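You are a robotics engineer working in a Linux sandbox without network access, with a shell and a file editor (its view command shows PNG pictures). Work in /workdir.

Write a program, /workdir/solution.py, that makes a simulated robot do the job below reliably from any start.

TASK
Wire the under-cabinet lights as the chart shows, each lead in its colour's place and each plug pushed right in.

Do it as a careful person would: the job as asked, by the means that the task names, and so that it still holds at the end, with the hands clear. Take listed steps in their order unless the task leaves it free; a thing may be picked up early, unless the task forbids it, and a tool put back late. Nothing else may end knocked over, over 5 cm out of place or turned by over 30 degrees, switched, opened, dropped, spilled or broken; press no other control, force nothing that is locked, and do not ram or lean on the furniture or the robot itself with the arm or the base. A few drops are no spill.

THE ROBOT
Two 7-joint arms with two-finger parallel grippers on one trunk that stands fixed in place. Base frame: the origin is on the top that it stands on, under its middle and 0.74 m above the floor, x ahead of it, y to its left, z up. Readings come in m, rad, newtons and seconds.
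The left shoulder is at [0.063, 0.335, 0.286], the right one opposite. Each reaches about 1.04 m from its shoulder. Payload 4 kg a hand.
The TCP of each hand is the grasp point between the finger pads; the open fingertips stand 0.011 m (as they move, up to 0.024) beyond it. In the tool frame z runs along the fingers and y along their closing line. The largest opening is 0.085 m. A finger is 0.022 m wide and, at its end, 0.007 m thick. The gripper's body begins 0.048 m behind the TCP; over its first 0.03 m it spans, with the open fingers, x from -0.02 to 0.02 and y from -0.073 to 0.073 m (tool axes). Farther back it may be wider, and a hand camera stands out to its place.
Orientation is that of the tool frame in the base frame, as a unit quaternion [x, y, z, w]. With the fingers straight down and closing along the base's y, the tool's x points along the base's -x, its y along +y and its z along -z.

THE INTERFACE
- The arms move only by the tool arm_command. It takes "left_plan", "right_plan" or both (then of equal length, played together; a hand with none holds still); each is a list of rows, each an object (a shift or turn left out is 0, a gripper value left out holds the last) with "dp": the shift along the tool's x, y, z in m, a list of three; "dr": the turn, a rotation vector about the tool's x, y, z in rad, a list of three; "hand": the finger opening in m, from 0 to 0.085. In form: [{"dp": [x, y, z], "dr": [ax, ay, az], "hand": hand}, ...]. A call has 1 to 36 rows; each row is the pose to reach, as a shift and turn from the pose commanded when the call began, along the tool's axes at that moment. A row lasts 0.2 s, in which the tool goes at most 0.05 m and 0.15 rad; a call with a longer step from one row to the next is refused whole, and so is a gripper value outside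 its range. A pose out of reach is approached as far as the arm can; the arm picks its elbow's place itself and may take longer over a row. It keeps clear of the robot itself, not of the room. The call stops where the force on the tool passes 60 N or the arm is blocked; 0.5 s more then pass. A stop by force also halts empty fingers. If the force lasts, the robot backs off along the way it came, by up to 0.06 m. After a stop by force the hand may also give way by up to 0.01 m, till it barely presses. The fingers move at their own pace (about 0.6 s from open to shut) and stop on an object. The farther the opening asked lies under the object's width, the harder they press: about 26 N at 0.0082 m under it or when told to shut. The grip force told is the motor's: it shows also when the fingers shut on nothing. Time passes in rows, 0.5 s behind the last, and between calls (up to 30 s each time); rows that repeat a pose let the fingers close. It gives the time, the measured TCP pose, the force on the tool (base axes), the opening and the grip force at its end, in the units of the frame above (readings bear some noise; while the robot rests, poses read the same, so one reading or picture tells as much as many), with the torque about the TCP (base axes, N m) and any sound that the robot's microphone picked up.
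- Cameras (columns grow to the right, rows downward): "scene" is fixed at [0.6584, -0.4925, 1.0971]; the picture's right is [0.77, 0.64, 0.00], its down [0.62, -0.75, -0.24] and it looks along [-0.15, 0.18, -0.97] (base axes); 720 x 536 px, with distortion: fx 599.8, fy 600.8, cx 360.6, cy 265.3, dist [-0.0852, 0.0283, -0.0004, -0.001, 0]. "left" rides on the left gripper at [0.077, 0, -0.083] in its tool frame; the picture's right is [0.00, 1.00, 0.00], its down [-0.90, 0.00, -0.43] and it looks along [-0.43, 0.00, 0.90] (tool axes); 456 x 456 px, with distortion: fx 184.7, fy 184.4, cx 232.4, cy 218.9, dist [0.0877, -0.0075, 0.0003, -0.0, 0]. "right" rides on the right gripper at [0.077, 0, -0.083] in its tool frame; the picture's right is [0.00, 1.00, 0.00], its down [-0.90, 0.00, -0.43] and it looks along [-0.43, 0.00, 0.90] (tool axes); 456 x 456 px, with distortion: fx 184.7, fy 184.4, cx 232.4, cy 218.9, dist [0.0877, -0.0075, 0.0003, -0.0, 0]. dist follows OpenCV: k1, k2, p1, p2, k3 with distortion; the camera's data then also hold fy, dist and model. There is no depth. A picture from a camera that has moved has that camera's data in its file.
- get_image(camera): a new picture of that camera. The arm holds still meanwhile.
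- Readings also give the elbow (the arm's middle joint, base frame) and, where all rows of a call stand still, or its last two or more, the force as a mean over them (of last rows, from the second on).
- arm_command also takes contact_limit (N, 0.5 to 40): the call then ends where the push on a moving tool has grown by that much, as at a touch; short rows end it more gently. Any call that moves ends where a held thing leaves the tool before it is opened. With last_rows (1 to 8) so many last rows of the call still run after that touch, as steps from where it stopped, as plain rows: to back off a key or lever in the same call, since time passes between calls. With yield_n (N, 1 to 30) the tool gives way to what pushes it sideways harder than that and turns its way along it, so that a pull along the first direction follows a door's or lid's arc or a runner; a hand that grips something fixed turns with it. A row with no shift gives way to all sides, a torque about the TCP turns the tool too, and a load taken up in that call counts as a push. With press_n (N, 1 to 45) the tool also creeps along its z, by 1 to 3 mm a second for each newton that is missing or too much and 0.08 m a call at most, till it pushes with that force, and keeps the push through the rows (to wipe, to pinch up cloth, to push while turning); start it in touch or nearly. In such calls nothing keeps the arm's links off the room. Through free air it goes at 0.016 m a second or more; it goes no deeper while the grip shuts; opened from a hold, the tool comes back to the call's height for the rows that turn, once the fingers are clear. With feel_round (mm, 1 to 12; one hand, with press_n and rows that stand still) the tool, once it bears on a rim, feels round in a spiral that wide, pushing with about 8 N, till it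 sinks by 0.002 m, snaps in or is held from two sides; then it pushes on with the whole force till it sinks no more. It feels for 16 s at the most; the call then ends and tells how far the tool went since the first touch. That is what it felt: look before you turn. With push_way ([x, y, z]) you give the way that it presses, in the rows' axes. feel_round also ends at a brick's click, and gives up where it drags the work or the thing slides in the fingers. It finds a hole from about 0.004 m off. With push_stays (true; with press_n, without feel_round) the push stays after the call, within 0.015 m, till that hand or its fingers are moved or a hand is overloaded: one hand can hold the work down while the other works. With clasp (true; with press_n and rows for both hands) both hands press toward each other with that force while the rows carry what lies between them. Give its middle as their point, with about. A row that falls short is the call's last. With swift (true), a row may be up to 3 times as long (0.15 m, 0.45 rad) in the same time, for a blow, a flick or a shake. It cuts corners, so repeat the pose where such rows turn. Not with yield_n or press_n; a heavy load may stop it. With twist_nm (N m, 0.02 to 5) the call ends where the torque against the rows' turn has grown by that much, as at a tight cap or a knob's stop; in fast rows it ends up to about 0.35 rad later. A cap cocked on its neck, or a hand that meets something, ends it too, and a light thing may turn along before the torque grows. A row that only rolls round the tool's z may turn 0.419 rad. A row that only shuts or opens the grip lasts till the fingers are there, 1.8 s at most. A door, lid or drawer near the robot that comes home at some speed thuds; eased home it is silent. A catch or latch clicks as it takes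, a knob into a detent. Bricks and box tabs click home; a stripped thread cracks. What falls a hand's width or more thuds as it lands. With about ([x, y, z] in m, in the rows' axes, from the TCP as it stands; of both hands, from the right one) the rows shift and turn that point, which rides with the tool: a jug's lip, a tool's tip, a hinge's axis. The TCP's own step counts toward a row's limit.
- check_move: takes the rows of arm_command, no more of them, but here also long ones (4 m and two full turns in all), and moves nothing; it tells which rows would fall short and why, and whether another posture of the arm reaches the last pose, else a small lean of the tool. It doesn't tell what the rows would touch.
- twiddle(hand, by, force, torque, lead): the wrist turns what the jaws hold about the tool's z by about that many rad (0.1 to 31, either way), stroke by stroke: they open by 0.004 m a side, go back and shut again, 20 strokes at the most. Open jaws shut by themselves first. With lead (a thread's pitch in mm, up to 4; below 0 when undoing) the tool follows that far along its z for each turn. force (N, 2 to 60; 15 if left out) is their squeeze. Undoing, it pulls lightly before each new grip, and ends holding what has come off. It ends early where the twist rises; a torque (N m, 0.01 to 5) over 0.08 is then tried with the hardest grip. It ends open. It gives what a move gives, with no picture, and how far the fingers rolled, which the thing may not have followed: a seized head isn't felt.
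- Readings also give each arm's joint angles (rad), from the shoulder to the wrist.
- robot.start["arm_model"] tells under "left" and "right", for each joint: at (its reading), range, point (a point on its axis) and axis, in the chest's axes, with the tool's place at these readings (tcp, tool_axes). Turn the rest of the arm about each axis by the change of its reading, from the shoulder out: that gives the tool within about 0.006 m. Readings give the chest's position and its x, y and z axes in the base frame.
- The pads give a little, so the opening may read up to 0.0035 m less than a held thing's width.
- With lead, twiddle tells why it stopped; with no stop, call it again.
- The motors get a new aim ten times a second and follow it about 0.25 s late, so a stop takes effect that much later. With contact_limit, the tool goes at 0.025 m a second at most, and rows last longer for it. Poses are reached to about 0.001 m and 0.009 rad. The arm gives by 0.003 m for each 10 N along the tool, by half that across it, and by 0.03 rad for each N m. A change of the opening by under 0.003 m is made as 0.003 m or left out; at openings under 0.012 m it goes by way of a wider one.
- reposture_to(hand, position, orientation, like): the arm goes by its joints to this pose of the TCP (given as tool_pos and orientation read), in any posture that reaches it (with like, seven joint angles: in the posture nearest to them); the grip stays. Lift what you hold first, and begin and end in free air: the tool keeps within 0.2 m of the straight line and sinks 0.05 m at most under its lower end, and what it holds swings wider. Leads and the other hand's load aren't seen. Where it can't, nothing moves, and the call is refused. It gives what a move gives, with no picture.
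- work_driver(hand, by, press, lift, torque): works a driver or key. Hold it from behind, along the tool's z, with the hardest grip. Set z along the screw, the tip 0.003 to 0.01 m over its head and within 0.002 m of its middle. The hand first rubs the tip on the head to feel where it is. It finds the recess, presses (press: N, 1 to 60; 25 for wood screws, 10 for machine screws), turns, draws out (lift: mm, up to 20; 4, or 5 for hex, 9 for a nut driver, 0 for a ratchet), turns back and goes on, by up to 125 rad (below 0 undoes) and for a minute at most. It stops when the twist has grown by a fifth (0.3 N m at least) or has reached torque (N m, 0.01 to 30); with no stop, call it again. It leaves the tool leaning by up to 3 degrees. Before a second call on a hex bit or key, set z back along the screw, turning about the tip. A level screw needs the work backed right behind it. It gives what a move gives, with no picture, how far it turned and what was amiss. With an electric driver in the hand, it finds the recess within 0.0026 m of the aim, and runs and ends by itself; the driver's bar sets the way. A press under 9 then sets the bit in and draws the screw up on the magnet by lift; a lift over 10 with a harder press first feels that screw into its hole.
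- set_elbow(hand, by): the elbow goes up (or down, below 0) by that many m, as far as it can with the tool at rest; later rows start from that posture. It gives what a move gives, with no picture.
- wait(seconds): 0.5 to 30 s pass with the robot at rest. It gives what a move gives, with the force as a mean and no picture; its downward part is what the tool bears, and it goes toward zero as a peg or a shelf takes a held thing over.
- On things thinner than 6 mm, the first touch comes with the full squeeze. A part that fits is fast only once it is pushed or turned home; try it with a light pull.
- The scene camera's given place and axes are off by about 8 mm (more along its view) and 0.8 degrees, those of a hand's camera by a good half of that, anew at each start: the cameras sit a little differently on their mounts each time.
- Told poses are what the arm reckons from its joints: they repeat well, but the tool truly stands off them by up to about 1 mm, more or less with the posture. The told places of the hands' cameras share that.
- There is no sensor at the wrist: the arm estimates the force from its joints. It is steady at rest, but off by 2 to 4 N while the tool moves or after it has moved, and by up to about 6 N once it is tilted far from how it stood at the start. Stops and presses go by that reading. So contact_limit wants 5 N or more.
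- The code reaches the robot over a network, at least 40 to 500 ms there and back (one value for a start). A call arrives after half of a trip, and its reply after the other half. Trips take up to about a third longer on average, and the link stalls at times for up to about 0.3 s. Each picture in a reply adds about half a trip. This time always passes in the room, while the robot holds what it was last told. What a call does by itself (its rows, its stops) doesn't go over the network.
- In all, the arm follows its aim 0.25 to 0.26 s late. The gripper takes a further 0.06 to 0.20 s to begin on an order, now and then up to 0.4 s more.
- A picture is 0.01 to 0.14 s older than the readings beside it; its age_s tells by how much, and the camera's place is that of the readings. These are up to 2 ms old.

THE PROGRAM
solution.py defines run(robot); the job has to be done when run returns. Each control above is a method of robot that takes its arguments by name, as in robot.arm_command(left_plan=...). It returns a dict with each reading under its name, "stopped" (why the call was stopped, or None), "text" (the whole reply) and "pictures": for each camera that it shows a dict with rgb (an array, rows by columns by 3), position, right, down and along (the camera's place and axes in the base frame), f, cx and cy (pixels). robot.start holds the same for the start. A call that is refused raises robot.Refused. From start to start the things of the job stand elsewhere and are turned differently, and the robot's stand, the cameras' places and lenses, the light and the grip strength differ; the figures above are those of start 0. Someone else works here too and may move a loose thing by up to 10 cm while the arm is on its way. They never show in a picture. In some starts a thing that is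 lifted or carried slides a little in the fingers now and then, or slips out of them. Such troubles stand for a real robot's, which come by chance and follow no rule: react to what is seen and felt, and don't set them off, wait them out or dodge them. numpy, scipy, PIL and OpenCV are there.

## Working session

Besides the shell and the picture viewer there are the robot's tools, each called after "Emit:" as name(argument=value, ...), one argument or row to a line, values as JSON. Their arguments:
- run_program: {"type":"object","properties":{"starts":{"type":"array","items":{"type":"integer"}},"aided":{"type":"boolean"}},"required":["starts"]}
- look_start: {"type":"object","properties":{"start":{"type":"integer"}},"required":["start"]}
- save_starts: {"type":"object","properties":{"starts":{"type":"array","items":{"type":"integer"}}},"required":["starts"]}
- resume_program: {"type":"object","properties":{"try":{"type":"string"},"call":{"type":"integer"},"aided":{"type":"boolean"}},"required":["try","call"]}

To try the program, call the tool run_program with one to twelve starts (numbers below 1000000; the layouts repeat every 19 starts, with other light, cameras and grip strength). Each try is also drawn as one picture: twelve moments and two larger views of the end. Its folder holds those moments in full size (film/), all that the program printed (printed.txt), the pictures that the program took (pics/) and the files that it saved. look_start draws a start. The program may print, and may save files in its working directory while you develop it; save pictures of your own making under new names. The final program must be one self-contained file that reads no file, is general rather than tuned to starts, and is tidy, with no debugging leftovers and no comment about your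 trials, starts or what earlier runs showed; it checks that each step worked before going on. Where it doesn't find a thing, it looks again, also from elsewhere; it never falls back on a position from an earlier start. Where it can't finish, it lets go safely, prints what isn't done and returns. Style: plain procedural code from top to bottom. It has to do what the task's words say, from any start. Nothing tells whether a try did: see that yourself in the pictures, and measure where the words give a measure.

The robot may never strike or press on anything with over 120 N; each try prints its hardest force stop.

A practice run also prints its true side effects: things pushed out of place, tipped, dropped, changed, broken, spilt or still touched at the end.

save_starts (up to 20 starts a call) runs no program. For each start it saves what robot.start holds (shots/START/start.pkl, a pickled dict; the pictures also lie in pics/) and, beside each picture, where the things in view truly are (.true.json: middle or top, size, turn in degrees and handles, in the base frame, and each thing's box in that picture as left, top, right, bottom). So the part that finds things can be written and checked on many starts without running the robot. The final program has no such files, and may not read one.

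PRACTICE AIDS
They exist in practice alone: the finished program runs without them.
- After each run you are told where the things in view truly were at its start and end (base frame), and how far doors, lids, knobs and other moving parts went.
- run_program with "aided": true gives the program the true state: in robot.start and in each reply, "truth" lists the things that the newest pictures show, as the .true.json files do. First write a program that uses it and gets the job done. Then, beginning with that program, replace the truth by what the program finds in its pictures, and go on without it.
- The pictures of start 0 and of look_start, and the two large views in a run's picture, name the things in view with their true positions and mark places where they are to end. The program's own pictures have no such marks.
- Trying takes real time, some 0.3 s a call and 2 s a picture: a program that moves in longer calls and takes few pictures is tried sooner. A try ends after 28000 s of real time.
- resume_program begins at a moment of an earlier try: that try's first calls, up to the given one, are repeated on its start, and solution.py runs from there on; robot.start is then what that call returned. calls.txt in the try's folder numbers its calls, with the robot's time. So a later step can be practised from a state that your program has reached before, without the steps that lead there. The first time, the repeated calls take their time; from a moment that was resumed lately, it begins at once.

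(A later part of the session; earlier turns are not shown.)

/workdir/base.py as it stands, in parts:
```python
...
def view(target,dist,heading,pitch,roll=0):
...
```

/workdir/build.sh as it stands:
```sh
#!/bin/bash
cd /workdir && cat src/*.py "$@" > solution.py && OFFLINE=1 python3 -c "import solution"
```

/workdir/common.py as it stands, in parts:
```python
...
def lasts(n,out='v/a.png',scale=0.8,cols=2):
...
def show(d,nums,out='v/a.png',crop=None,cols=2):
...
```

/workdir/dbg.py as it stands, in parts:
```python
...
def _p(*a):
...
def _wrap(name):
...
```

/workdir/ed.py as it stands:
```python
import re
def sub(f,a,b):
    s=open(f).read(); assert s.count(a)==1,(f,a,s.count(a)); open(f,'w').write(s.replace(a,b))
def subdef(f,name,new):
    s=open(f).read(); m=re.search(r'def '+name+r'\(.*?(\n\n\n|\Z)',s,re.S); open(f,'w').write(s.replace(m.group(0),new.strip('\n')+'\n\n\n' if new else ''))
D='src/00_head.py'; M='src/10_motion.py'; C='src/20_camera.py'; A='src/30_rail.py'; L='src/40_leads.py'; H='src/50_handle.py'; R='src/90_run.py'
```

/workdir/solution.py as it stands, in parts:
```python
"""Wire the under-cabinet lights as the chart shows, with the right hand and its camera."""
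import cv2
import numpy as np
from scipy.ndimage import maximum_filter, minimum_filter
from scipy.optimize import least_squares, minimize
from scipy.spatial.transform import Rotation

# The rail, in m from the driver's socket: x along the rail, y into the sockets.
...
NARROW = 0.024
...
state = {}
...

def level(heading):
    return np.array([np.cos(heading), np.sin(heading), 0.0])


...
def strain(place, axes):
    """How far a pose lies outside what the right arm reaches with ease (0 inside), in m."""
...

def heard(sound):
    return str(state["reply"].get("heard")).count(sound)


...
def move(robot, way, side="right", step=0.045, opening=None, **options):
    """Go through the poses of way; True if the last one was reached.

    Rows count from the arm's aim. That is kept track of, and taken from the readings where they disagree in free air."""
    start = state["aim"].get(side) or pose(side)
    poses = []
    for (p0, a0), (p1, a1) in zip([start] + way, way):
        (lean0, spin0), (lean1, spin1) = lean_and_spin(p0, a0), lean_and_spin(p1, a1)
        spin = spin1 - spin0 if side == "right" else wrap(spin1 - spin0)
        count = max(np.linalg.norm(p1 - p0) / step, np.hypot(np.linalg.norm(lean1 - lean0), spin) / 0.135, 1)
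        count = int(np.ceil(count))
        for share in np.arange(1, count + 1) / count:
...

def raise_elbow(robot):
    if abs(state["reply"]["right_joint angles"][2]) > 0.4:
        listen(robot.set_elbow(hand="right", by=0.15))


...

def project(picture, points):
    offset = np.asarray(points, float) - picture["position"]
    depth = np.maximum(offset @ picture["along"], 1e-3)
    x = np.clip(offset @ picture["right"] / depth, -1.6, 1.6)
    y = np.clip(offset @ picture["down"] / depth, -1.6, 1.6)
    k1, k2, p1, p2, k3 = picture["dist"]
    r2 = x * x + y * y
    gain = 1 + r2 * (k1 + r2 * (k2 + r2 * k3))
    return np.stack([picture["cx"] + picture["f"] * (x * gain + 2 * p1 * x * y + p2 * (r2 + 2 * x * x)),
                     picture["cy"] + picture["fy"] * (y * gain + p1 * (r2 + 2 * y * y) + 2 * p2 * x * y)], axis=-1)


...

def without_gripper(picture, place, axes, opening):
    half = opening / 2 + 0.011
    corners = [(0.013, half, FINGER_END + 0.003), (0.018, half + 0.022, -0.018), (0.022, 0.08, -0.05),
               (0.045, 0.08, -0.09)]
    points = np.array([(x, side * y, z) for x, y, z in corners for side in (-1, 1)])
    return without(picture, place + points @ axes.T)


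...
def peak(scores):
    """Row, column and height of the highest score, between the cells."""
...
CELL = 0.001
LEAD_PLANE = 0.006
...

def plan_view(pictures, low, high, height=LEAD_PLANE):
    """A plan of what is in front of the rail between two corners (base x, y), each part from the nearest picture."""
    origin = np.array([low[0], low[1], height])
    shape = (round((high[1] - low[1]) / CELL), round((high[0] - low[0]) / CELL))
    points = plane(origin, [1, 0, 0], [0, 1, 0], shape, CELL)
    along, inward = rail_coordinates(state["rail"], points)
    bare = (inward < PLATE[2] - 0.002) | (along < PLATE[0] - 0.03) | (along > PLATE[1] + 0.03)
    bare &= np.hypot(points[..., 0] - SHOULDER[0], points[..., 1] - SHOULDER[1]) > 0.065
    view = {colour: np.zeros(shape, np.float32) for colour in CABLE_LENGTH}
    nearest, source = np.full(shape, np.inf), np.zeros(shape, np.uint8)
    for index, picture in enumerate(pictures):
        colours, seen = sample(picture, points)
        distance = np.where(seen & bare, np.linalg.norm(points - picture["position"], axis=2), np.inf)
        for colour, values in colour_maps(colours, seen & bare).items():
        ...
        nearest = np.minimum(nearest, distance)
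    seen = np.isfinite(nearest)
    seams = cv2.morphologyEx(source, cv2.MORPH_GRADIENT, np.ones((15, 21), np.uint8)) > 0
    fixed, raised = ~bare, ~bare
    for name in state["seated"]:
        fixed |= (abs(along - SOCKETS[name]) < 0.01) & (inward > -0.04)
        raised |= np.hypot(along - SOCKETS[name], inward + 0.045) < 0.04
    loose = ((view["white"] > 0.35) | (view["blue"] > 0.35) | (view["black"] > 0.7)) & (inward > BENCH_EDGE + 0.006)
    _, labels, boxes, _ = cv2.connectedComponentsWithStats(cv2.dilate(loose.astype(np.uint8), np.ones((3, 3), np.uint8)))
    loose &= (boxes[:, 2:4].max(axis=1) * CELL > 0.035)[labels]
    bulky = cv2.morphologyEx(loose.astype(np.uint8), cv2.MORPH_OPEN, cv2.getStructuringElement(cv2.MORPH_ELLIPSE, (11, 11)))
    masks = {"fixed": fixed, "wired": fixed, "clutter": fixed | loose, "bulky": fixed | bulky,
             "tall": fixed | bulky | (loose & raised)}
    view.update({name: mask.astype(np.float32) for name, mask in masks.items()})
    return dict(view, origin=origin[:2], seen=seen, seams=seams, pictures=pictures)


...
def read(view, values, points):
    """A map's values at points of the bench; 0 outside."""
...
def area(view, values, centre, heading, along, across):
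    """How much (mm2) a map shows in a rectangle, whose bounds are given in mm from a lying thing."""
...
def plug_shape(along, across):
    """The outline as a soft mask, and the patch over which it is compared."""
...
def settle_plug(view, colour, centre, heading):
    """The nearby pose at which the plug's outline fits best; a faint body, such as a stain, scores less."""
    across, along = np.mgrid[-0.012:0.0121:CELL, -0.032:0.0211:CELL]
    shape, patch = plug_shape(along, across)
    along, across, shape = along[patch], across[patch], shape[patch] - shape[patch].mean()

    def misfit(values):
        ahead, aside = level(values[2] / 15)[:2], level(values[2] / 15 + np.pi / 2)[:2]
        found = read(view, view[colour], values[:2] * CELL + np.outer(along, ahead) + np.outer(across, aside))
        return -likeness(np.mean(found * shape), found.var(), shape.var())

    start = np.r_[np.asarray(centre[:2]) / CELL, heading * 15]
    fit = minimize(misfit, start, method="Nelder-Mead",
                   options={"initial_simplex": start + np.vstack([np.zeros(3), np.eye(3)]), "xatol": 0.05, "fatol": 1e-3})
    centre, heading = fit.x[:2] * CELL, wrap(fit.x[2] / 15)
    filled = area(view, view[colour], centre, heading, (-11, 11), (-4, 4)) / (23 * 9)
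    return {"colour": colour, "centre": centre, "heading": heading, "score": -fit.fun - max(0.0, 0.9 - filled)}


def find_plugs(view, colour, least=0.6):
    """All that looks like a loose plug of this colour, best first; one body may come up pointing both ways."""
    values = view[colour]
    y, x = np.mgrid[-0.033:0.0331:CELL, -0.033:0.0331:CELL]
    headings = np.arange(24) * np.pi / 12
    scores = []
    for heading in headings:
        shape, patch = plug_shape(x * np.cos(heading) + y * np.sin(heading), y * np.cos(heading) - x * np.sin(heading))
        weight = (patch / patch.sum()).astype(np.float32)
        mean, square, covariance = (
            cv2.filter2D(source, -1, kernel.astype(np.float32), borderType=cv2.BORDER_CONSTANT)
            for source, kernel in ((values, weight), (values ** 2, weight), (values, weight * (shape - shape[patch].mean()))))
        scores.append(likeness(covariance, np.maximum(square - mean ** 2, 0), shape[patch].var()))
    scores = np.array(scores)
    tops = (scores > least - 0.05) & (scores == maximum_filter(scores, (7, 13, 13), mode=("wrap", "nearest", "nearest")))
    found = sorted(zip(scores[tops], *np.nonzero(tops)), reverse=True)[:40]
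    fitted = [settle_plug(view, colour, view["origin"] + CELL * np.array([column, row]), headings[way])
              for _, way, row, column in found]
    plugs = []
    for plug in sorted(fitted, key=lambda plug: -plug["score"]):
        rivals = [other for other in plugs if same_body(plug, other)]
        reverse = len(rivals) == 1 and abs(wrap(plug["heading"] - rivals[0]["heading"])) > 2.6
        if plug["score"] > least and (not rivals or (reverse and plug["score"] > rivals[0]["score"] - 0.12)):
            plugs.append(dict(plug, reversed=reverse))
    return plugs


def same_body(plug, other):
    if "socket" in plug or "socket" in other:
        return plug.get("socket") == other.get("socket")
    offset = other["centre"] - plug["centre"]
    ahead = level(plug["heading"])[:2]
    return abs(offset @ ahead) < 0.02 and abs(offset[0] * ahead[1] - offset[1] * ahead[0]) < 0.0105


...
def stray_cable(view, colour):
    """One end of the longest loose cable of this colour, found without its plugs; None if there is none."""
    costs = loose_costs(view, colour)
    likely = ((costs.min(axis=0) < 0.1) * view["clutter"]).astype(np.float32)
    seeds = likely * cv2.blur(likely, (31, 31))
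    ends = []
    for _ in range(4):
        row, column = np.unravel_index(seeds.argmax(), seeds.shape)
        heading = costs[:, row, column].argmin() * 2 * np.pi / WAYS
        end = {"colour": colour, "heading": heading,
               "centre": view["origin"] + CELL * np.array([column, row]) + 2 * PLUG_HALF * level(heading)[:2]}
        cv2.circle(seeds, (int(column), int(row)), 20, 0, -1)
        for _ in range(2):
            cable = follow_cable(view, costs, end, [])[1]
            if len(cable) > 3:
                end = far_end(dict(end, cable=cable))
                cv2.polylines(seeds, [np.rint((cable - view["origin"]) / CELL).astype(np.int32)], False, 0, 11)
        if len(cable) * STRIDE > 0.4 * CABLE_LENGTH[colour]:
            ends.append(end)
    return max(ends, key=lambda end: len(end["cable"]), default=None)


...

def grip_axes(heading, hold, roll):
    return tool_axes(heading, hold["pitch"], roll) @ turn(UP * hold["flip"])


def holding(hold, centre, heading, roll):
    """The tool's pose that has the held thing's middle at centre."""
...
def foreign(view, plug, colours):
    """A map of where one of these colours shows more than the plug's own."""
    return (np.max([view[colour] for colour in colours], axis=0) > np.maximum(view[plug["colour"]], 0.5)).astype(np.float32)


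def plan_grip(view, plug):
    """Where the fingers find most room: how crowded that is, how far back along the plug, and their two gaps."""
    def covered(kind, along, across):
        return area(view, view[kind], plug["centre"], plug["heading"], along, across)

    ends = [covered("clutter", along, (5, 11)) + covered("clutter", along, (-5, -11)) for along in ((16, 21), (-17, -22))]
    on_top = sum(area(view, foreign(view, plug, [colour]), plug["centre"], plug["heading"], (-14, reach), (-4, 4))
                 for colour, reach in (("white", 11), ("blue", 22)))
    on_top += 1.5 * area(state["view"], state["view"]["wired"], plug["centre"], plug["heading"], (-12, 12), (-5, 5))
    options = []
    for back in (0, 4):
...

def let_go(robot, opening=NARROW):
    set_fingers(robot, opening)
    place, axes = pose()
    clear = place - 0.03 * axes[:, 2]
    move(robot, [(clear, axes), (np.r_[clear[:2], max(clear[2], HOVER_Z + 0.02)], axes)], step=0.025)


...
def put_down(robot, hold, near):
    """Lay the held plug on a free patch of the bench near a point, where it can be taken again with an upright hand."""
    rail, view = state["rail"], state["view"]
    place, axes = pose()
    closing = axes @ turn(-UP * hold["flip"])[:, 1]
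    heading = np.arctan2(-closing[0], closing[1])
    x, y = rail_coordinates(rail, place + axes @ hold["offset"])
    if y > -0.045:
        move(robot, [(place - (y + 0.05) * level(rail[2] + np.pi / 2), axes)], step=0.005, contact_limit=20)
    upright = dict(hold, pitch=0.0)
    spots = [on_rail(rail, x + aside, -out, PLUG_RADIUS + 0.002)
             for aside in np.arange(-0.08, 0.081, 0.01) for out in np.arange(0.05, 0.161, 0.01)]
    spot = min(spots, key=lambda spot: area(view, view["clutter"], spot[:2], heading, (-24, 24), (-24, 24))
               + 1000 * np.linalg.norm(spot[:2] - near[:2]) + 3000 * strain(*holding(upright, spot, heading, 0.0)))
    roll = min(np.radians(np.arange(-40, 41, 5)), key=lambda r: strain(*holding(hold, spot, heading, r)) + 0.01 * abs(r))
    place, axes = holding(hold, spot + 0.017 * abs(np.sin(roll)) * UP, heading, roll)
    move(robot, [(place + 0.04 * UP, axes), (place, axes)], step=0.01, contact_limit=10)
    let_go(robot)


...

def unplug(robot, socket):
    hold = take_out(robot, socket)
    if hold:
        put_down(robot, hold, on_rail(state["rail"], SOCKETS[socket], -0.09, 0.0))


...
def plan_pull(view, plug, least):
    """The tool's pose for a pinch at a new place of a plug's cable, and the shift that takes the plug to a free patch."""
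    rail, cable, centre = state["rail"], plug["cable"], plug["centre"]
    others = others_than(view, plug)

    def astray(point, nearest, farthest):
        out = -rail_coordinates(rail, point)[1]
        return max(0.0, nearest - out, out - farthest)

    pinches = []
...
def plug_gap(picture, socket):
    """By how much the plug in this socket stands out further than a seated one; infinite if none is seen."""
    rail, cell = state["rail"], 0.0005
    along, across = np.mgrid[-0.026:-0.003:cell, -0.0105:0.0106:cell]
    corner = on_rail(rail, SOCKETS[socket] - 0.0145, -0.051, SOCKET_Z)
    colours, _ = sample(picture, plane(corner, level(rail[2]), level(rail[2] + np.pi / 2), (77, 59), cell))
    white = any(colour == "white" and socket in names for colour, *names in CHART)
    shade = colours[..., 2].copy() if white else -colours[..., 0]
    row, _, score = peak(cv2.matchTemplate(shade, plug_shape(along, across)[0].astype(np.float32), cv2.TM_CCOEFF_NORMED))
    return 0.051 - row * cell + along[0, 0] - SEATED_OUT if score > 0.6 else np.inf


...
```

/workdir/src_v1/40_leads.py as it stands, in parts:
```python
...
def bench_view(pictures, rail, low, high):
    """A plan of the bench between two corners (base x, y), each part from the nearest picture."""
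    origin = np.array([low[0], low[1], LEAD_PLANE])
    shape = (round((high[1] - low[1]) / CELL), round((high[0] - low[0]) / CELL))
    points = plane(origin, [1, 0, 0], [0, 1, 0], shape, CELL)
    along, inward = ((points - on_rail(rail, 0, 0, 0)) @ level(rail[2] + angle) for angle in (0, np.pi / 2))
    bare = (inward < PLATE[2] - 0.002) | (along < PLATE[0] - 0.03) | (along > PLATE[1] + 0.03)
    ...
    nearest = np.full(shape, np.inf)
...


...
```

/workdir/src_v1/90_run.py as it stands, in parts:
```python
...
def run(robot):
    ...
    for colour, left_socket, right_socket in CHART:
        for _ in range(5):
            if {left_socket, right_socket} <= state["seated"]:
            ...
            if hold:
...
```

```bash
cd /workdir && python3 - <<'EOF'
from ed import *
sub(D,'''"""Wire the under-cabinet lights as the chart shows, with the right hand and its camera."""
''','''"""Wire the under-cabinet lights as the chart shows, with the right hand and its camera.

The rail is found and measured first. Then, line by line of the chart, the bench is photographed, a lead is traced
from plug to plug, and each plug is taken and pushed into its socket till it clicks. A plug that lies under something
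is drawn free by its cable. At the end each socket is looked at, and what is loose is pushed in again.
"""
''')
sub(D,'''def level(heading):
''','''def level(heading):
    """The level unit vector with this heading."""
''')
sub(M,'''    Rows count from the arm's aim. That is kept track of, and taken from the readings where they disagree in free air."""''',
'''    Rows count from the arm's aim, which is kept track of, or taken from the readings where they disagree with it."""''')
sub(M,'''def heard(sound):
''','''def heard(sound):
    """How often the last reply tells of this sound."""
''')
sub(M,'''def raise_elbow(robot):
''','''def raise_elbow(robot):
    """Bring the elbow back up where it has drifted to one side."""
''')
sub(C,'''def project(picture, points):
''','''def project(picture, points):
    """The pixels at which the picture shows these points."""
''')
sub(C,'''def without_gripper(picture, place, axes, opening):
''','''def without_gripper(picture, place, axes, opening):
    """The picture with what the hand itself covers marked as hidden."""
''')
sub(L,'''    _, labels, boxes, _ = cv2.connectedComponentsWithStats(cv2.dilate(loose.astype(np.uint8), np.ones((3, 3), np.uint8)))
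    loose &= (boxes[:, 2:4].max(axis=1) * CELL > 0.035)[labels]
    bulky = cv2.morphologyEx(loose.astype(np.uint8), cv2.MORPH_OPEN, cv2.getStructuringElement(cv2.MORPH_ELLIPSE, (11, 11)))
''','''    joined = cv2.dilate(loose.astype(np.uint8), np.ones((3, 3), np.uint8))
    _, labels, boxes, _ = cv2.connectedComponentsWithStats(joined)
    loose &= (boxes[:, 2:4].max(axis=1) * CELL > 0.035)[labels]
    disc = cv2.getStructuringElement(cv2.MORPH_ELLIPSE, (11, 11))
    bulky = cv2.morphologyEx(loose.astype(np.uint8), cv2.MORPH_OPEN, disc)
''')
sub(L,'''    """A plan of what is in front of the rail between two corners (base x, y), each part from the nearest picture."""
''','''    """A plan of what is in front of the rail between two corners (base x, y), each part from the nearest picture.

    Besides a map for each colour it has masks: "fixed" (the rail and the seated plugs), "wired" (with their cables,
    once these are traced), "clutter" (with all leads), "bulky" (with all plugs) and "tall" (all that stands up)."""
''')
sub(L,'''def plan_view(pictures, low, high, height=LEAD_PLANE):''','''def plan_view(pictures, low, high):''')
sub(L,'''np.array([low[0], low[1], height])''','''np.array([low[0], low[1], LEAD_PLANE])''')
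sub(L,'''    fit = minimize(misfit, start, method="Nelder-Mead",
                   options={"initial_simplex": start + np.vstack([np.zeros(3), np.eye(3)]), "xatol": 0.05, "fatol": 1e-3})
''','''    options = {"initial_simplex": start + np.vstack([np.zeros(3), np.eye(3)]), "xatol": 0.05, "fatol": 1e-3}
    fit = minimize(misfit, start, method="Nelder-Mead", options=options)
''')
sub(L,'''        mean, square, covariance = (
            cv2.filter2D(source, -1, kernel.astype(np.float32), borderType=cv2.BORDER_CONSTANT)
            for source, kernel in ((values, weight), (values ** 2, weight), (values, weight * (shape - shape[patch].mean()))))
''','''        outline = (weight * (shape - shape[patch].mean())).astype(np.float32)
        mean, square, covariance = (cv2.filter2D(source, -1, kernel, borderType=cv2.BORDER_CONSTANT)
                                    for source, kernel in ((values, weight), (values ** 2, weight), (values, outline)))
''')
sub(L,'''    tops = (scores > least - 0.05) & (scores == maximum_filter(scores, (7, 13, 13), mode=("wrap", "nearest", "nearest")))
''','''    highest = maximum_filter(scores, (7, 13, 13), mode=("wrap", "nearest", "nearest"))
    tops = (scores > least - 0.05) & (scores == highest)
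''')
sub(L,'''def same_body(plug, other):
''','''def same_body(plug, other):
    """Whether two finds are one and the same plug."""
''')
sub(H,'''    return (np.max([view[colour] for colour in colours], axis=0) > np.maximum(view[plug["colour"]], 0.5)).astype(np.float32)
''','''    strongest = np.max([view[colour] for colour in colours], axis=0)
    return (strongest > np.maximum(view[plug["colour"]], 0.5)).astype(np.float32)
''')
sub(H,'''    def covered(kind, along, across):
        return area(view, view[kind], plug["centre"], plug["heading"], along, across)

    ends = [covered("clutter", along, (5, 11)) + covered("clutter", along, (-5, -11)) for along in ((16, 21), (-17, -22))]
    on_top = sum(area(view, foreign(view, plug, [colour]), plug["centre"], plug["heading"], (-14, reach), (-4, 4))
                 for colour, reach in (("white", 11), ("blue", 22)))
    on_top += 1.5 * area(state["view"], state["view"]["wired"], plug["centre"], plug["heading"], (-12, 12), (-5, 5))
''','''    centre, heading = plug["centre"], plug["heading"]

    def covered(kind, along, across):
        return area(view, view[kind], centre, heading, along, across)

    ends = [covered("clutter", along, (5, 11)) + covered("clutter", along, (-5, -11))
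            for along in ((16, 21), (-17, -22))]
    on_top = sum(area(view, foreign(view, plug, [colour]), centre, heading, (-14, reach), (-4, 4))
                 for colour, reach in (("white", 11), ("blue", 22)))
    on_top += 1.5 * area(state["view"], state["view"]["wired"], centre, heading, (-12, 12), (-5, 5))
''')
sub(H,'''    roll = min(np.radians(np.arange(-40, 41, 5)), key=lambda r: strain(*holding(hold, spot, heading, r)) + 0.01 * abs(r))
''','''    roll = min(np.radians(np.arange(-40, 41, 5)),
               key=lambda roll: strain(*holding(hold, spot, heading, roll)) + 0.01 * abs(roll))
''')
sub(H,'''"""The tool's pose for a pinch at a new place of a plug's cable, and the shift that takes the plug to a free patch."""''',
'''"""The tool's pose for a pinch at a new place of a plug's cable, and the shift that frees the plug."""''')
sub(H,'''    row, _, score = peak(cv2.matchTemplate(shade, plug_shape(along, across)[0].astype(np.float32), cv2.TM_CCOEFF_NORMED))
''','''    outline = plug_shape(along, across)[0].astype(np.float32)
    row, _, score = peak(cv2.matchTemplate(shade, outline, cv2.TM_CCOEFF_NORMED))
''')
sub(H,'''def grip_axes(heading, hold, roll):
''','''def grip_axes(heading, hold, roll):
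    """The tool's axes for a hold, which has the hand's flip (0 or pi), its pitch and the thing's offset in it."""
''')
sub(H,'''def let_go(robot, opening=NARROW):
''','''def let_go(robot, opening=NARROW):
    """Open the fingers, back off along them and rise."""
''')
sub(H,'''def unplug(robot, socket):
''','''def unplug(robot, socket):
    """Draw the plug out of this socket and lay it on the bench."""
''')
sub(R,'for _ in range(4):','for _ in range(5):')
for f in (D,M,C,A,L,H):
    s=open(f).read().rstrip('\n')+'\n\n\n'; open(f,'w').write(s)
s=open(R).read().rstrip('\n')+'\n'; open(R,'w').write(s)
EOF
./build.sh && awk 'length>120{print FILENAME":"FNR": "length}' src/*.py; grep -c "" solution.py; grep -n -B4 "^# -----" solution.py | head -60; cat smoke.py | head -60
```

```text
1343
68-def wrap(angle):
69-    return (angle + np.pi) % (2 * np.pi) - np.pi
70-
71-
72:# ---------------------------------------------------------------- moving the arms
--
189-        options.append((strain(place, swing @ axes) + 0.01 * abs(roll), place, swing @ axes))
190-    return min(options, key=lambda option: option[0])[1:]
191-
192-
193:# ---------------------------------------------------------------- pictures
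--
263-        place.append(index + (a - c) / (2 * min(a - 2 * b + c, -1e-9)))
264-    return place[0], place[1], scores[row, column]
265-
266-
267:# ---------------------------------------------------------------- the rail and its sockets
--
392-                return True
393-    return False
394-
395-
396:# ---------------------------------------------------------------- finding plugs and following cables
--
725-            best = (link[0] + cost, [link] + chosen)
726-    return best
727-
728-
729:# ---------------------------------------------------------------- taking a plug off the bench
--
897-    move(robot, [(place + 0.04 * UP, axes), (place, axes)], step=0.01, contact_limit=10)
898-    let_go(robot)
899-
900-
901:# ---------------------------------------------------------------- pushing a plug in
--
1012-    if hold:
1013-        put_down(robot, hold, on_rail(state["rail"], SOCKETS[socket], -0.09, 0.0))
1014-
1015-
1016:# ---------------------------------------------------------------- freeing a plug
--
1122-        end = far_end(plug)
1123-        pull_cable(robot, view, dict(end, cable=end["cable"][:-12]), 0.055)
1124-
1125-
1126:# ---------------------------------------------------------------- checking the sockets
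--
1184-        elif gaps[socket] > 0.002 or pops > 0:
1185-            pops -= reseat(robot, socket, gaps[socket], gaps[socket] <= 0.002)
1186-
1187-
1188:# ---------------------------------------------------------------- the job
"""Stub robot: follows rows exactly, shows the nearest saved picture, random grips/sounds. Catches coding slips only."""
from common import *
import solution as S, sys, random
from scipy.spatial.transform import Rotation as R
d='runs/013_start7'; runstate(d); CAL=(S.state['rail'].copy(),S.state['camera error'].copy())
files=sorted((f for f in glob.glob(d+'/pics/*right.png')),key=lambda f:int(f.split('/')[-1].split('_')[0]))[8:75]
P=[loadpic(f) for f in files]; scene=loadpic(sorted(glob.glob(d+'/pics/*scene.png'))[-1])
class Stub:
    class Refused(Exception): pass
    def __init__(s):
        s.start=load(7); s.p={k:(np.array(s.start[k+'_tool_pos']),R.from_quat(s.start[k+'_orientation']).as_matrix()) for k in('left','right')}; s.o=0.085; s.n=0
    def rep(s,**kw):
        r={'stopped':None,'text':'','t':s.n,'right_opening':s.o,'right_wrist_force':[0,0,1],'right_grip_force':1,'right_joint angles':[0]*7}; s.n+=1
        for k,(p,a) in s.p.items(): r[k+'_tool_pos']=p.tolist(); r[k+'_orientation']=R.from_matrix(a).as_quat().tolist()
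        return dict(r,**kw)
    def arm_command(s,left_plan=None,right_plan=None,**kw):
        k='left' if left_plan else 'right'; rows=left_plan or right_plan; assert 1<=len(rows)<=36; json.dumps([rows,kw])
        last=(np.zeros(3),np.eye(3))
        for r in rows:
            now=(np.array(r.get('dp',[0,0,0.])),R.from_rotvec(r.get('dr',[0,0,0])).as_matrix())
            assert np.linalg.norm(now[0]-last[0])<=0.05 and R.from_matrix(last[1].T@now[1]).magnitude()<=0.15,(r,last); last=now
            if 'hand' in r: assert 0<=r['hand']<=0.085; s.o=r['hand'] or random.choice([0.014]*8+[0.003,0.003,0,0.018])
        p,a=s.p[k]; stop='contact_limit' in kw and random.random()<0.15
        if not stop: s.p[k]=(p+a@now[0],a@now[1])
        if 'press_n' in kw and 'feel_round' in kw: s.p[k]=(s.p[k][0]+a@np.array(kw['push_way'])*random.choice([0.005,0.012]),s.p[k][1])
        return s.rep(stopped='x' if stop else None,heard='snap' if 'press_n' in kw and random.random()<0.25 else 'pop' if random.random()<0.01 else None)
    def reposture_to(s,hand,position,orientation,like): s.p[hand]=(np.array(position),R.from_quat(orientation).as_matrix()); return s.rep()
    def set_elbow(s,**kw): return s.rep()
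    def get_image(s,camera):
        p,a=s.p['right']; e=p+a@S.CAMERA_IN_TOOL
        return {'pictures':{camera:scene if camera=='scene' else min(P,key=lambda q:np.linalg.norm(q['position']-e))},'text':''}
S.fit_rail_and_camera=lambda *a:(*CAL,True)
cache={}; _fl=S.find_leads
def fl(view,colour,count,sockets):
    k=(colour,count,tuple(sockets))
    if k not in cache: cache[k]=_fl(view,colour,count,sockets)
    return cache[k]
S.find_leads=fl
_lc=S.look_closely
S.look_closely=lambda r,p,f:(lambda o:(o[0] or p,o[1]))(_lc(r,p,f))
calls={}
for n in ('pick_up','put_down','carry','rock_home','push_in','pull_cable','fetch_end','reseat','check_sockets'):
    def w(f,n):
        def g(*a,**k): calls[n]=calls.get(n,0)+1; return f(*a,**k)
        return g
    setattr(S,n,w(getattr(S,n),n))
random.seed(int(sys.argv[1])); r=Stub(); getattr(S,'_run',S.run)(r); print(calls,r.n)
```

```bash
cd /workdir && cp -r src src_v6 && cat > exp7.py <<'EOF'


_tp = take_picture
def take_picture(robot, camera):
    p = _tp(robot, camera)
    if camera == "scene": p = dict(p, rgb=np.random.default_rng(0).integers(90, 110, p["rgb"].shape).astype(np.uint8))
    return p
@_wrap("find_rail")
def _a(out, dt, *a): _p("RAIL", out[0].round(4).tolist(), round(float(out[1]), 2))
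EOF
./build.sh dbg.py exp7.py
```

```text
(no output)
```

Emit:
run_program(
  starts=[111,113,130,103],
)

```text
start 111: the program ran to its end; ended at 621 s after 299 calls; force stops 0; side effects: none; picture: runs/028_start111/film.png
truly, at the start (base frame, m): black lead middle [0.218, -0.263, 0.003]; black plug middle [0.306, -0.287, 0.007], turned 102.0 degrees; black plug middle [0.308, -0.247, 0.007], turned -99.0 degrees; blue lead middle [0.453, -0.242, 0.003]; blue plug middle [0.537, -0.279, 0.007], turned 89.0 degrees; blue plug middle [0.544, -0.239, 0.007], turned -113.0 degrees; white lead middle [0.811, -0.259, 0.002]; white plug middle [0.686, -0.257, 0.007], turned 83.0 degrees; white plug middle [0.693, -0.218, 0.007], turned -105.0 degrees; white lead middle [0.393, -0.332, 0.002]; white plug middle [0.513, -0.371, 0.007], turned 84.0 degrees; white plug middle [0.519, -0.331, 0.007], turned -103.0 degrees; white lead middle [0.782, -0.329, 0.002]; white plug middle [0.659, -0.352, 0.007], turned 95.0 degrees; white plug middle [0.658, -0.312, 0.007], turned -93.0 degrees; wiring chart middle [0.575, 0.056, 0.133], turned -1.0 degrees
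truly, at the end (base frame, m): black lead middle [0.309, -0.286, 0.019]; black plug middle [0.343, -0.199, 0.032], turned 10.0 degrees; black plug middle [0.278, -0.199, 0.032], turned 17.0 degrees; blue lead middle [0.403, -0.28, 0.029]; blue plug middle [0.45, -0.199, 0.032], turned -3.0 degrees; blue plug middle [0.387, -0.199, 0.032], turned 93.0 degrees; white lead middle [0.719, -0.295, 0.015]; white plug middle [0.574, -0.199, 0.032], turned -25.0 degrees; white plug middle [0.864, -0.199, 0.031], turned -6.0 degrees; white lead middle [0.578, -0.315, 0.016]; white plug middle [0.665, -0.199, 0.032], turned 155.0 degrees; white plug middle [0.492, -0.199, 0.032], turned 165.0 degrees; white lead middle [0.651, -0.307, 0.014]; white plug middle [0.533, -0.199, 0.032], turned -170.0 degrees; white plug middle [0.765, -0.199, 0.032], turned -62.0 degrees; leaflet middle [0.54, 0.271, 0.133], turned 180.0 degrees
STEPS ++++c+++c+++|

start 113: the program ran to its end; ended at 634 s after 299 calls; force stops 0; side effects: none; picture: runs/028_start113/film.png
truly, at the start (base frame, m): black lead middle [0.186, -0.27, 0.003]; black plug middle [0.276, -0.258, 0.007], turned 124.0 degrees; black plug middle [0.262, -0.221, 0.007], turned -76.0 degrees; blue lead middle [0.377, -0.266, 0.006]; blue plug middle [0.472, -0.258, 0.007], turned 105.0 degrees; blue plug middle [0.45, -0.217, 0.007], turned 89.0 degrees; white lead middle [0.81, -0.258, 0.002]; white plug middle [0.685, -0.26, 0.007], turned 85.0 degrees; white plug middle [0.691, -0.22, 0.007], turned -103.0 degrees; white lead middle [0.423, -0.278, 0.002]; white plug middle [0.524, -0.35, 0.007], turned 110.0 degrees; white plug middle [0.544, -0.315, 0.007], turned -122.0 degrees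; white lead middle [0.738, -0.33, 0.002]; white plug middle [0.614, -0.349, 0.007], turned 92.0 degrees; white plug middle [0.614, -0.309, 0.007], turned -95.0 degrees; wiring chart middle [0.515, 0.038, 0.133], turned 0.0 degrees
truly, at the end (base frame, m): black lead middle [0.309, -0.286, 0.019]; black plug middle [0.343, -0.199, 0.032], turned 16.0 degrees; black plug middle [0.278, -0.199, 0.032], turned 46.0 degrees; blue lead middle [0.417, -0.286, 0.017]; blue plug middle [0.45, -0.199, 0.032], turned 13.0 degrees; blue plug middle [0.386, -0.199, 0.031], turned -146.0 degrees; white lead middle [0.723, -0.295, 0.013]; white plug middle [0.575, -0.199, 0.031], turned 24.0 degrees; white plug middle [0.865, -0.199, 0.031], turned -5.0 degrees; white lead middle [0.582, -0.314, 0.016]; white plug middle [0.665, -0.199, 0.032], turned 39.0 degrees; white plug middle [0.492, -0.198, 0.031], turned 149.0 degrees; white lead middle [0.623, -0.301, 0.016]; white plug middle [0.533, -0.199, 0.031], turned 13.0 degrees; white plug middle [0.765, -0.198, 0.031], turned 124.0 degrees; leaflet middle [0.54, 0.271, 0.133], turned 180.0 degrees
STEPS R+++++++cR+++|r+e

start 130: the program ran to its end; ended at 635 s after 297 calls; force stops 0; side effects: none; picture: runs/028_start130/film.png
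truly, at the start (base frame, m): black lead middle [0.218, -0.263, 0.003]; black plug middle [0.306, -0.287, 0.007], turned 102.0 degrees; black plug middle [0.308, -0.247, 0.007], turned -99.0 degrees; blue lead middle [0.453, -0.242, 0.003]; blue plug middle [0.537, -0.279, 0.007], turned 89.0 degrees; blue plug middle [0.544, -0.239, 0.007], turned -113.0 degrees; white lead middle [0.811, -0.259, 0.002]; white plug middle [0.686, -0.257, 0.007], turned 83.0 degrees; white plug middle [0.693, -0.218, 0.007], turned -105.0 degrees; white lead middle [0.393, -0.332, 0.002]; white plug middle [0.513, -0.371, 0.007], turned 84.0 degrees; white plug middle [0.519, -0.331, 0.007], turned -103.0 degrees; white lead middle [0.782, -0.329, 0.002]; white plug middle [0.659, -0.352, 0.007], turned 95.0 degrees; white plug middle [0.658, -0.312, 0.007], turned -93.0 degrees; wiring chart middle [0.575, 0.056, 0.133], turned -1.0 degrees
truly, at the end (base frame, m): black lead middle [0.31, -0.286, 0.018]; black plug middle [0.343, -0.199, 0.032], turned 9.0 degrees; black plug middle [0.278, -0.199, 0.032], turned 132.0 degrees; blue lead middle [0.403, -0.281, 0.027]; blue plug middle [0.45, -0.198, 0.031], turned 0.0 degrees; blue plug middle [0.387, -0.199, 0.03], turned -19.0 degrees; white lead middle [0.72, -0.295, 0.015]; white plug middle [0.574, -0.199, 0.032], turned -12.0 degrees; white plug middle [0.865, -0.199, 0.031], turned -2.0 degrees; white lead middle [0.578, -0.315, 0.014]; white plug middle [0.665, -0.198, 0.031], turned -1.0 degrees; white plug middle [0.492, -0.198, 0.031], turned -180.0 degrees; white lead middle [0.652, -0.307, 0.013]; white plug middle [0.533, -0.199, 0.031], turned -33.0 degrees; white plug middle [0.765, -0.199, 0.031], turned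 -5.0 degrees; leaflet middle [0.54, 0.271, 0.133], turned 180.0 degrees
STEPS R++++c+++cR+++|

start 103: the program ran to its end; ended at 865 s after 387 calls; force stops 0; side effects: none; picture: runs/028_start103/film.png
truly, at the start (base frame, m): black lead middle [0.17, -0.239, 0.003]; black plug middle [0.259, -0.257, 0.007], turned 105.0 degrees; black plug middle [0.259, -0.217, 0.007], turned -95.0 degrees; blue lead middle [0.366, -0.295, 0.003]; blue plug middle [0.452, -0.264, 0.007], turned 130.0 degrees; blue plug middle [0.431, -0.231, 0.007], turned -65.0 degrees; white lead middle [0.787, -0.234, 0.002]; white plug middle [0.663, -0.253, 0.007], turned 93.0 degrees; white plug middle [0.663, -0.212, 0.007], turned -95.0 degrees; white lead middle [0.38, -0.349, 0.003]; white plug middle [0.505, -0.365, 0.007], turned -88.0 degrees; white plug middle [0.503, -0.325, 0.007], turned -86.0 degrees; white lead middle [0.696, -0.285, 0.002]; white plug middle [0.588, -0.284, 0.007], turned 110.0 degrees; white plug middle [0.576, -0.245, 0.007], turned -78.0 degrees; wiring chart middle [0.467, 0.032, 0.133], turned -2.0 degrees
truly, at the end (base frame, m): black lead middle [0.31, -0.286, 0.017]; black plug middle [0.343, -0.198, 0.031], turned 5.0 degrees; black plug middle [0.278, -0.199, 0.031], turned 34.0 degrees; blue lead middle [0.417, -0.286, 0.017]; blue plug middle [0.45, -0.198, 0.031], turned 2.0 degrees; blue plug middle [0.387, -0.198, 0.031], turned 174.0 degrees; white lead middle [0.744, -0.244, 0.016]; white plug middle [0.574, -0.198, 0.031], turned 4.0 degrees; white plug middle [0.865, -0.199, 0.031], turned -3.0 degrees; white lead middle [0.579, -0.315, 0.015]; white plug middle [0.665, -0.199, 0.032], turned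 31.0 degrees; white plug middle [0.492, -0.198, 0.031], turned 173.0 degrees; white lead middle [0.635, -0.302, 0.012]; white plug middle [0.533, -0.199, 0.03], turned 36.0 degrees; white plug middle [0.765, -0.198, 0.031], turned 178.0 degrees; leaflet middle [0.54, 0.271, 0.133], turned 180.0 degrees
STEPS +++rx|dR+MvR++cR++c+++|
```

```bash
cd /workdir; for d in runs/028_*; do echo $d; grep "^RAIL\|^CAL\|^SOCKETS\|^DOUBT\|^RESEAT" $d/log.txt | cut -c1-260; done; python3 -c "
from common import *
lasts(28,scale=0.8)"
```

```text
runs/028_start103
RAIL [0.0255, -0.1186, 0.1047] 0.04
RAIL [0.2805, -0.1792, 0.0] 0.65
CAL [0.27912, -0.18568, 0.00047] [-0.00367, 0.00402, 0.00334, 0.00403, 0.00843, -0.00717] True
SOCKETS {'light 3': -1.1, 'splitter IN': -1.2, 'splitter 3': inf, 'dimmer OUT': -0.6} seated 3 pops 0 {'splitter 3'}
RESEAT splitter 3 inf False True False
DOUBT ['splitter 3', 'light 3'] 12.4
DOUBT ['splitter 3', 'light 3'] -28.7
DOUBT ['splitter 2', 'light 2'] -41.3
SOCKETS {'light 1': -0.8, 'light 2': -1.0, 'light 3': -0.7, 'splitter IN': -0.7, 'splitter 1': -1.2, 'splitter 2': -0.7, 'splitter 3': -0.9, 'driver OUT': -0.7, 'dimmer IN': -1.2, 'dimmer OUT': -0.9} seated 10 pops 0 set()
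runs/028_start111
RAIL [0.1115, 0.1781, -0.3142] 0.05
RAIL [0.2717, -0.1894, 0.0] 0.63
CAL [0.2779, -0.18632, -0.0017] [0.00421, 0.00466, -0.00555, 0.00665, -0.00569, 0.00187] True
DOUBT ['splitter 3', 'light 3'] -23.8
DOUBT ['splitter 2', 'light 2'] -40.7
SOCKETS {'light 1': -1.4, 'light 2': -1.4, 'light 3': -0.9, 'splitter IN': -0.4, 'splitter 1': -1.1, 'splitter 2': -1.0, 'splitter 3': -1.1, 'driver OUT': -0.1, 'dimmer IN': -0.1, 'dimmer OUT': -0.1} seated 10 pops 0 set()
runs/028_start113
RAIL [0.0861, -0.0162, 0.0349] 0.04
RAIL [0.2799, -0.1867, 0.0] 0.64
CAL [0.27873, -0.18537, -0.00092] [-0.00131, 0.00249, -0.00475, 0.00212, -0.00327, -0.00311] True
DOUBT ['splitter 3', 'light 3'] -14.5
DOUBT ['splitter 2', 'light 2'] -40.9
SOCKETS {'light 1': -1.4, 'light 2': 3.4, 'light 3': -1.3, 'splitter IN': -0.5, 'splitter 1': -1.5, 'splitter 2': -0.6, 'splitter 3': -1.3, 'driver OUT': -0.5, 'dimmer IN': -0.8, 'dimmer OUT': -0.8} seated 10 pops 0 set()
RESEAT light 2 0.0034450720287859393 False False True
runs/028_start130
RAIL [0.0432, -0.1518, 0.1047] 0.04
RAIL [0.2702, -0.1819, 0.0] 0.62
CAL [0.27748, -0.18511, 0.00121] [0.00442, 0.00142, -0.00027, -0.00413, -0.00105, 0.00495] True
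DOUBT ['splitter 3', 'light 3'] -25.9
DOUBT ['splitter 2', 'light 2'] -41.6
SOCKETS {'light 1': -1.5, 'light 2': -1.6, 'light 3': -0.8, 'splitter IN': -0.9, 'splitter 1': -1.4, 'splitter 2': -1.2, 'splitter 3': -0.9, 'driver OUT': -0.8, 'dimmer IN': -1.0, 'dimmer OUT': -0.8} seated 10 pops 0 set()
```

View /workdir/v/a.png

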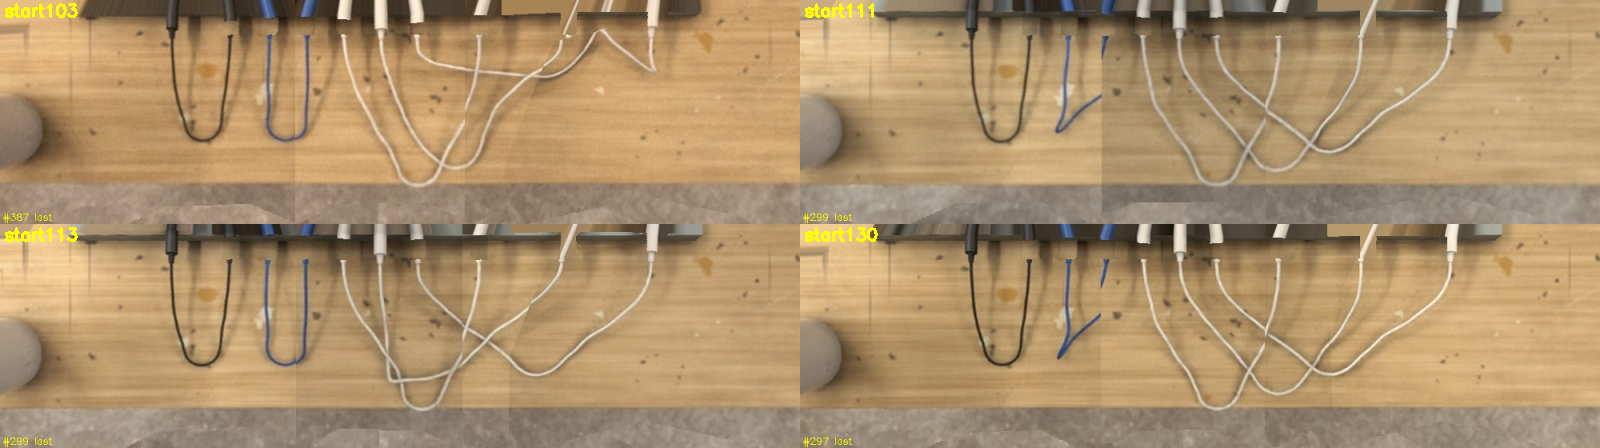

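```bash
cd /workdir && grep -v "survey\|look_closely\|let_go\|look_at_sock\|measure_rail" runs/028_start103/log.txt | sed -n 34,100p | cut -c1-220; python3 -c "
from common import *
show('028_start103',[7,8,9,10,11,12,13,14],crop=(330,900))
"
```

```text
  #74 t=149 come_down [667.0, -214.5, 75.0] F [1.0, 1.4, -0.2] o 0.0195 0.0 q3 0.269
  #75 t=152 come_down [667.2, -214.2, 27.3] F [-0.9, 1.7, 5.0] o 0.0195 0.0 q3 0.251
  #76 t=153 come_down [667.3, -214.2, 27.3] F [-0.9, 1.4, 4.1] o 0.0195 0.0 q3 0.251
  #77 t=154 pick_up [667.7, -214.3, 26.5] F [0.1, 1.8, 2.4] o 0.014 28.9 q3 0.251
  #78 t=156 pick_up [667.3, -214.8, 77.4] F [0.9, 0.9, -0.8] o 0.014 29.2 q3 0.26
PICK light 3 ([0.0, 0.0, 0.0], [-2.9, -0.0, 19.5])
  #79 t=166 carry [858.3, -230.9, 57.4] F [-0.8, 1.3, 0.9] o 0.014 28.6 q3 0.592
  #80 t=167 carry [858.8, -229.1, 48.6] F [-1.1, 1.1, 0.6] o 0.014 29.0 q3 0.588
  #81 t=168 push_in [858.8, -217.9, 49.0] F [-0.9, 1.3, 0.3] o 0.014 28.9 q3 0.595
  #82 t=174 push_in [857.9, -196.9, 48.3] F [0.4, 0.0, -0.1] o 0.0135 28.7 q3 0.735 the right tool went since the first touch: [0.0003, 0.0132, -0.0003] heard: snap stopped in row 8 (right hand): it sank and bears again,
PUSH light 3 True [866.1, -185.4, 31.0]
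LEADS 7 white 3 ['light 3'] 5(0.94,0.93) 10(0.93,0.92) 24(0.90,0.90) 10.8s
CLOSE 8 0.92 c51/48 [0.0, 2.0, 4.0] [664.8, -251.4] 178 [-0.4, -0.7]
  #96 t=206 come_down [666.8, -251.3, 75.4] F [-0.2, 0.8, 0.3] o 0.0195 0.1 q3 0.284
  #97 t=208 come_down [666.9, -251.4, 27.3] F [-0.5, 0.8, 4.6] o 0.0195 0.1 q3 0.269
  #98 t=209 come_down [666.9, -251.4, 27.4] F [-0.4, 0.9, 4.1] o 0.0195 0.2 q3 0.269
  #99 t=210 pick_up [667.0, -252.6, 27.5] F [-0.3, 0.0, 4.1] o 0.014 28.8 q3 0.271
  #100 t=213 pick_up [667.2, -252.5, 78.4] F [0.0, 1.1, -1.2] o 0.014 28.7 q3 0.278
PICK splitter 3 ([0.0, 0.0, 0.0], [-2.6, -0.0, 20.5])
  #101 t=219 carry [575.0, -229.2, 51.2] F [-0.4, 0.7, 1.2] o 0.014 28.3 q3 0.635
  #102 t=220 push_in [575.3, -216.3, 51.6] F [0.7, 0.2, 0.9] o 0.014 29.0 q3 0.637
  #103 t=229 push_in [573.7, -196.3, 51.8] F [0.3, 0.0, 1.8] o 0.014 28.6 q3 0.665 the right tool went since the first touch: [-0.0005, 0.002, 0.0005] stopped in row 8 (right hand): it sank and bears again, or is held fr
  #104 t=231 rock_home [573.7, -195.5, 52.1] F [-4.1, -23.9, 4.0] o 0.014 29.0 q3 0.679
  #105 t=234 rock_home [573.6, -196.6, 51.1] F [-1.2, -24.3, 1.9] o 0.014 29.3 q3 0.62
  #106 t=236 rock_home [573.6, -199.1, 49.6] F [-0.5, -23.8, 0.3] o 0.014 28.9 q3 0.55
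  #107 t=238 rock_home [573.6, -201.7, 47.9] F [-2.5, -24.0, 0.4] o 0.014 29.0 q3 0.468
  #108 t=240 rock_home [573.6, -196.7, 51.0] F [-0.8, -24.1, -0.3] o 0.014 28.3 q3 0.609
  #109 t=242 rock_home [573.5, -194.7, 53.3] F [2.1, -24.5, -2.3] o 0.014 29.3 q3 0.731
  #110 t=244 rock_home [573.6, -193.4, 54.4] F [0.8, -24.5, -0.5] o 0.014 28.9 q3 0.785
  #111 t=246 ease_off [573.4, -193.8, 54.5] F [0.9, -0.8, -0.5] o 0.014 28.5 q3 0.77
PUSH splitter 3 False [575.1, -185.5, 31.0]
SOCKETS {'light 3': -1.1, 'splitter IN': -1.2, 'splitter 3': inf, 'dimmer OUT': -0.6} seated 3 pops 0 {'splitter 3'}
  #121 t=265 come_down [534.9, -218.4, 111.8] F [0.2, 1.3, -0.3] o 0.0237 0.1 q3 0.576
  #122 t=267 come_down [574.7, -205.9, 93.6] F [0.1, 1.4, 0.6] o 0.0237 0.1 q3 0.684
  #123 t=270 come_down [574.8, -205.6, 43.5] F [0.2, 1.7, 1.9] o 0.0237 0.1 q3 0.651
  #124 t=271 grip_seated [574.9, -205.5, 44.6] F [0.4, 1.3, 1.4] o 0.0 23.4 q3 0.651
RESEAT splitter 3 inf False True False
LEADS 9 white 3 ['light 3'] 6(0.94,0.92) 10(0.93,0.86) 29(0.90,0.83) 9.1s
CLOSE 10 0.84 c98/85 [0.0, 4.0, 2.0] [576.0, -245.5] -163 [1.6, -0.7]
  #138 t=301 come_down [579.8, -247.1, 75.3] F [0.3, 1.4, 0.6] o 0.02 0.0 q3 0.398
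  #139 t=304 come_down [580.2, -247.4, 25.7] F [0.1, 1.0, 1.4] o 0.02 0.0 q3 0.358
  #140 t=305 pick_up [580.2, -247.3, 25.9] F [0.0, 1.3, 1.8] o 0.014 29.1 q3 0.358
  #141 t=308 pick_up [579.9, -247.8, 76.7] F [1.4, 0.3, -1.0] o 0.014 28.5 q3 0.384
PICK splitter 3 ([0.0, 0.0, 0.0], [-2.1, -0.0, 18.9])
  #142 t=312 carry [573.9, -228.4, 49.5] F [0.1, 0.1, 0.6] o 0.014 28.9 q3 0.826
  #143 t=314 push_in [574.5, -216.5, 49.8] F [0.0, 0.8, -1.0] o 0.014 29.1 q3 0.829
  #144 t=331 push_in [575.1, -203.6, 51.2] F [2.3, -6.3, -0.1] o 0.0135 29.6 q3 0.829 the right tool went since the first touch: [0.0011, 0.0043, 0.0018]
  #145 t=333 rock_home [575.1, -198.1, 51.1] F [-0.6, -23.0, 1.4] o 0.0135 28.7 q3 0.836 heard: snap
  #146 t=335 ease_off [575.3, -198.5, 50.7] F [1.1, -2.0, -0.4] o 0.0135 28.7 q3 0.817
PUSH splitter 3 True [575.1, -185.5, 31.0]
LEADS 11 white 3 ['splitter 3', 'light 3'] 6(0.92,0.91) 17(0.90,0.83) 35(0.90,0.76) 10.3s
DOUBT ['splitter 3', 'light 3'] 12.4
  #158 t=364 come_down [620.3, -226.0, 122.2] F [0.5, 1.9, 1.4] o 0.0237 0.0 q3 0.82
  #159 t=366 come_down [575.2, -201.4, 93.5] F [0.6, 1.0, 0.0] o 0.0237 0.1 q3 0.906
  #160 t=369 come_down [575.2, -200.5, 43.9] F [0.4, 1.8, 1.2] o 0.0237 0.1 q3 0.866
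  #161 t=370 grip_seated [574.1, -200.8, 43.3] F [-1.9, 1.3, 1.0] o 0.0135 28.3 q3 0.866
  #162 t=372 draw_out [575.3, -228.2, 43.6] F [0.1, 1.2, 0.3] o 0.0135 28.7 q3 0.859 heard: pop
  #163 t=373 put_down [574.9, -238.1, 43.4] F [0.8, 1.4, 0.6] o 0.0135 28.9 q3 0.857
  #164 t=378 put_down [615.2, -278.3, 24.3] F [-0.2, 0.7, 6.1] o 0.0135 28.6 q3 0.836
PUTDOWN
LEADS 12 white 3 ['light 3'] 5(0.94,0.92) 15(0.93,0.93) 25(0.90,0.93) 10.1s
CLOSE 13 0.93 c4/5 [0.0, 4.0, 4.0] [588.5, -219.2] 143 [1.3, -2.2]
  #178 t=413 come_down [592.0, -221.4, 75.1] F [1.1, 0.9, 0.7] o 0.0213 0.1 q3 0.546
  #179 t=416 come_down [591.9, -222.1, 25.3] F [1.0, 1.3, 1.4] o 0.0213 0.1 q3 0.525
  #180 t=417 pick_up [591.8, -222.0, 25.3] F [0.8, 1.5, 2.0] o 0.014 28.4 q3 0.525
  #181 t=420 pick_up [591.7, -221.1, 76.3] F [1.1, 1.2, -0.3] o 0.014 29.2 q3 0.559
PICK splitter 3 ([0.0, 0.0, 0.0], [-2.0, 0.0, 18.3])
```

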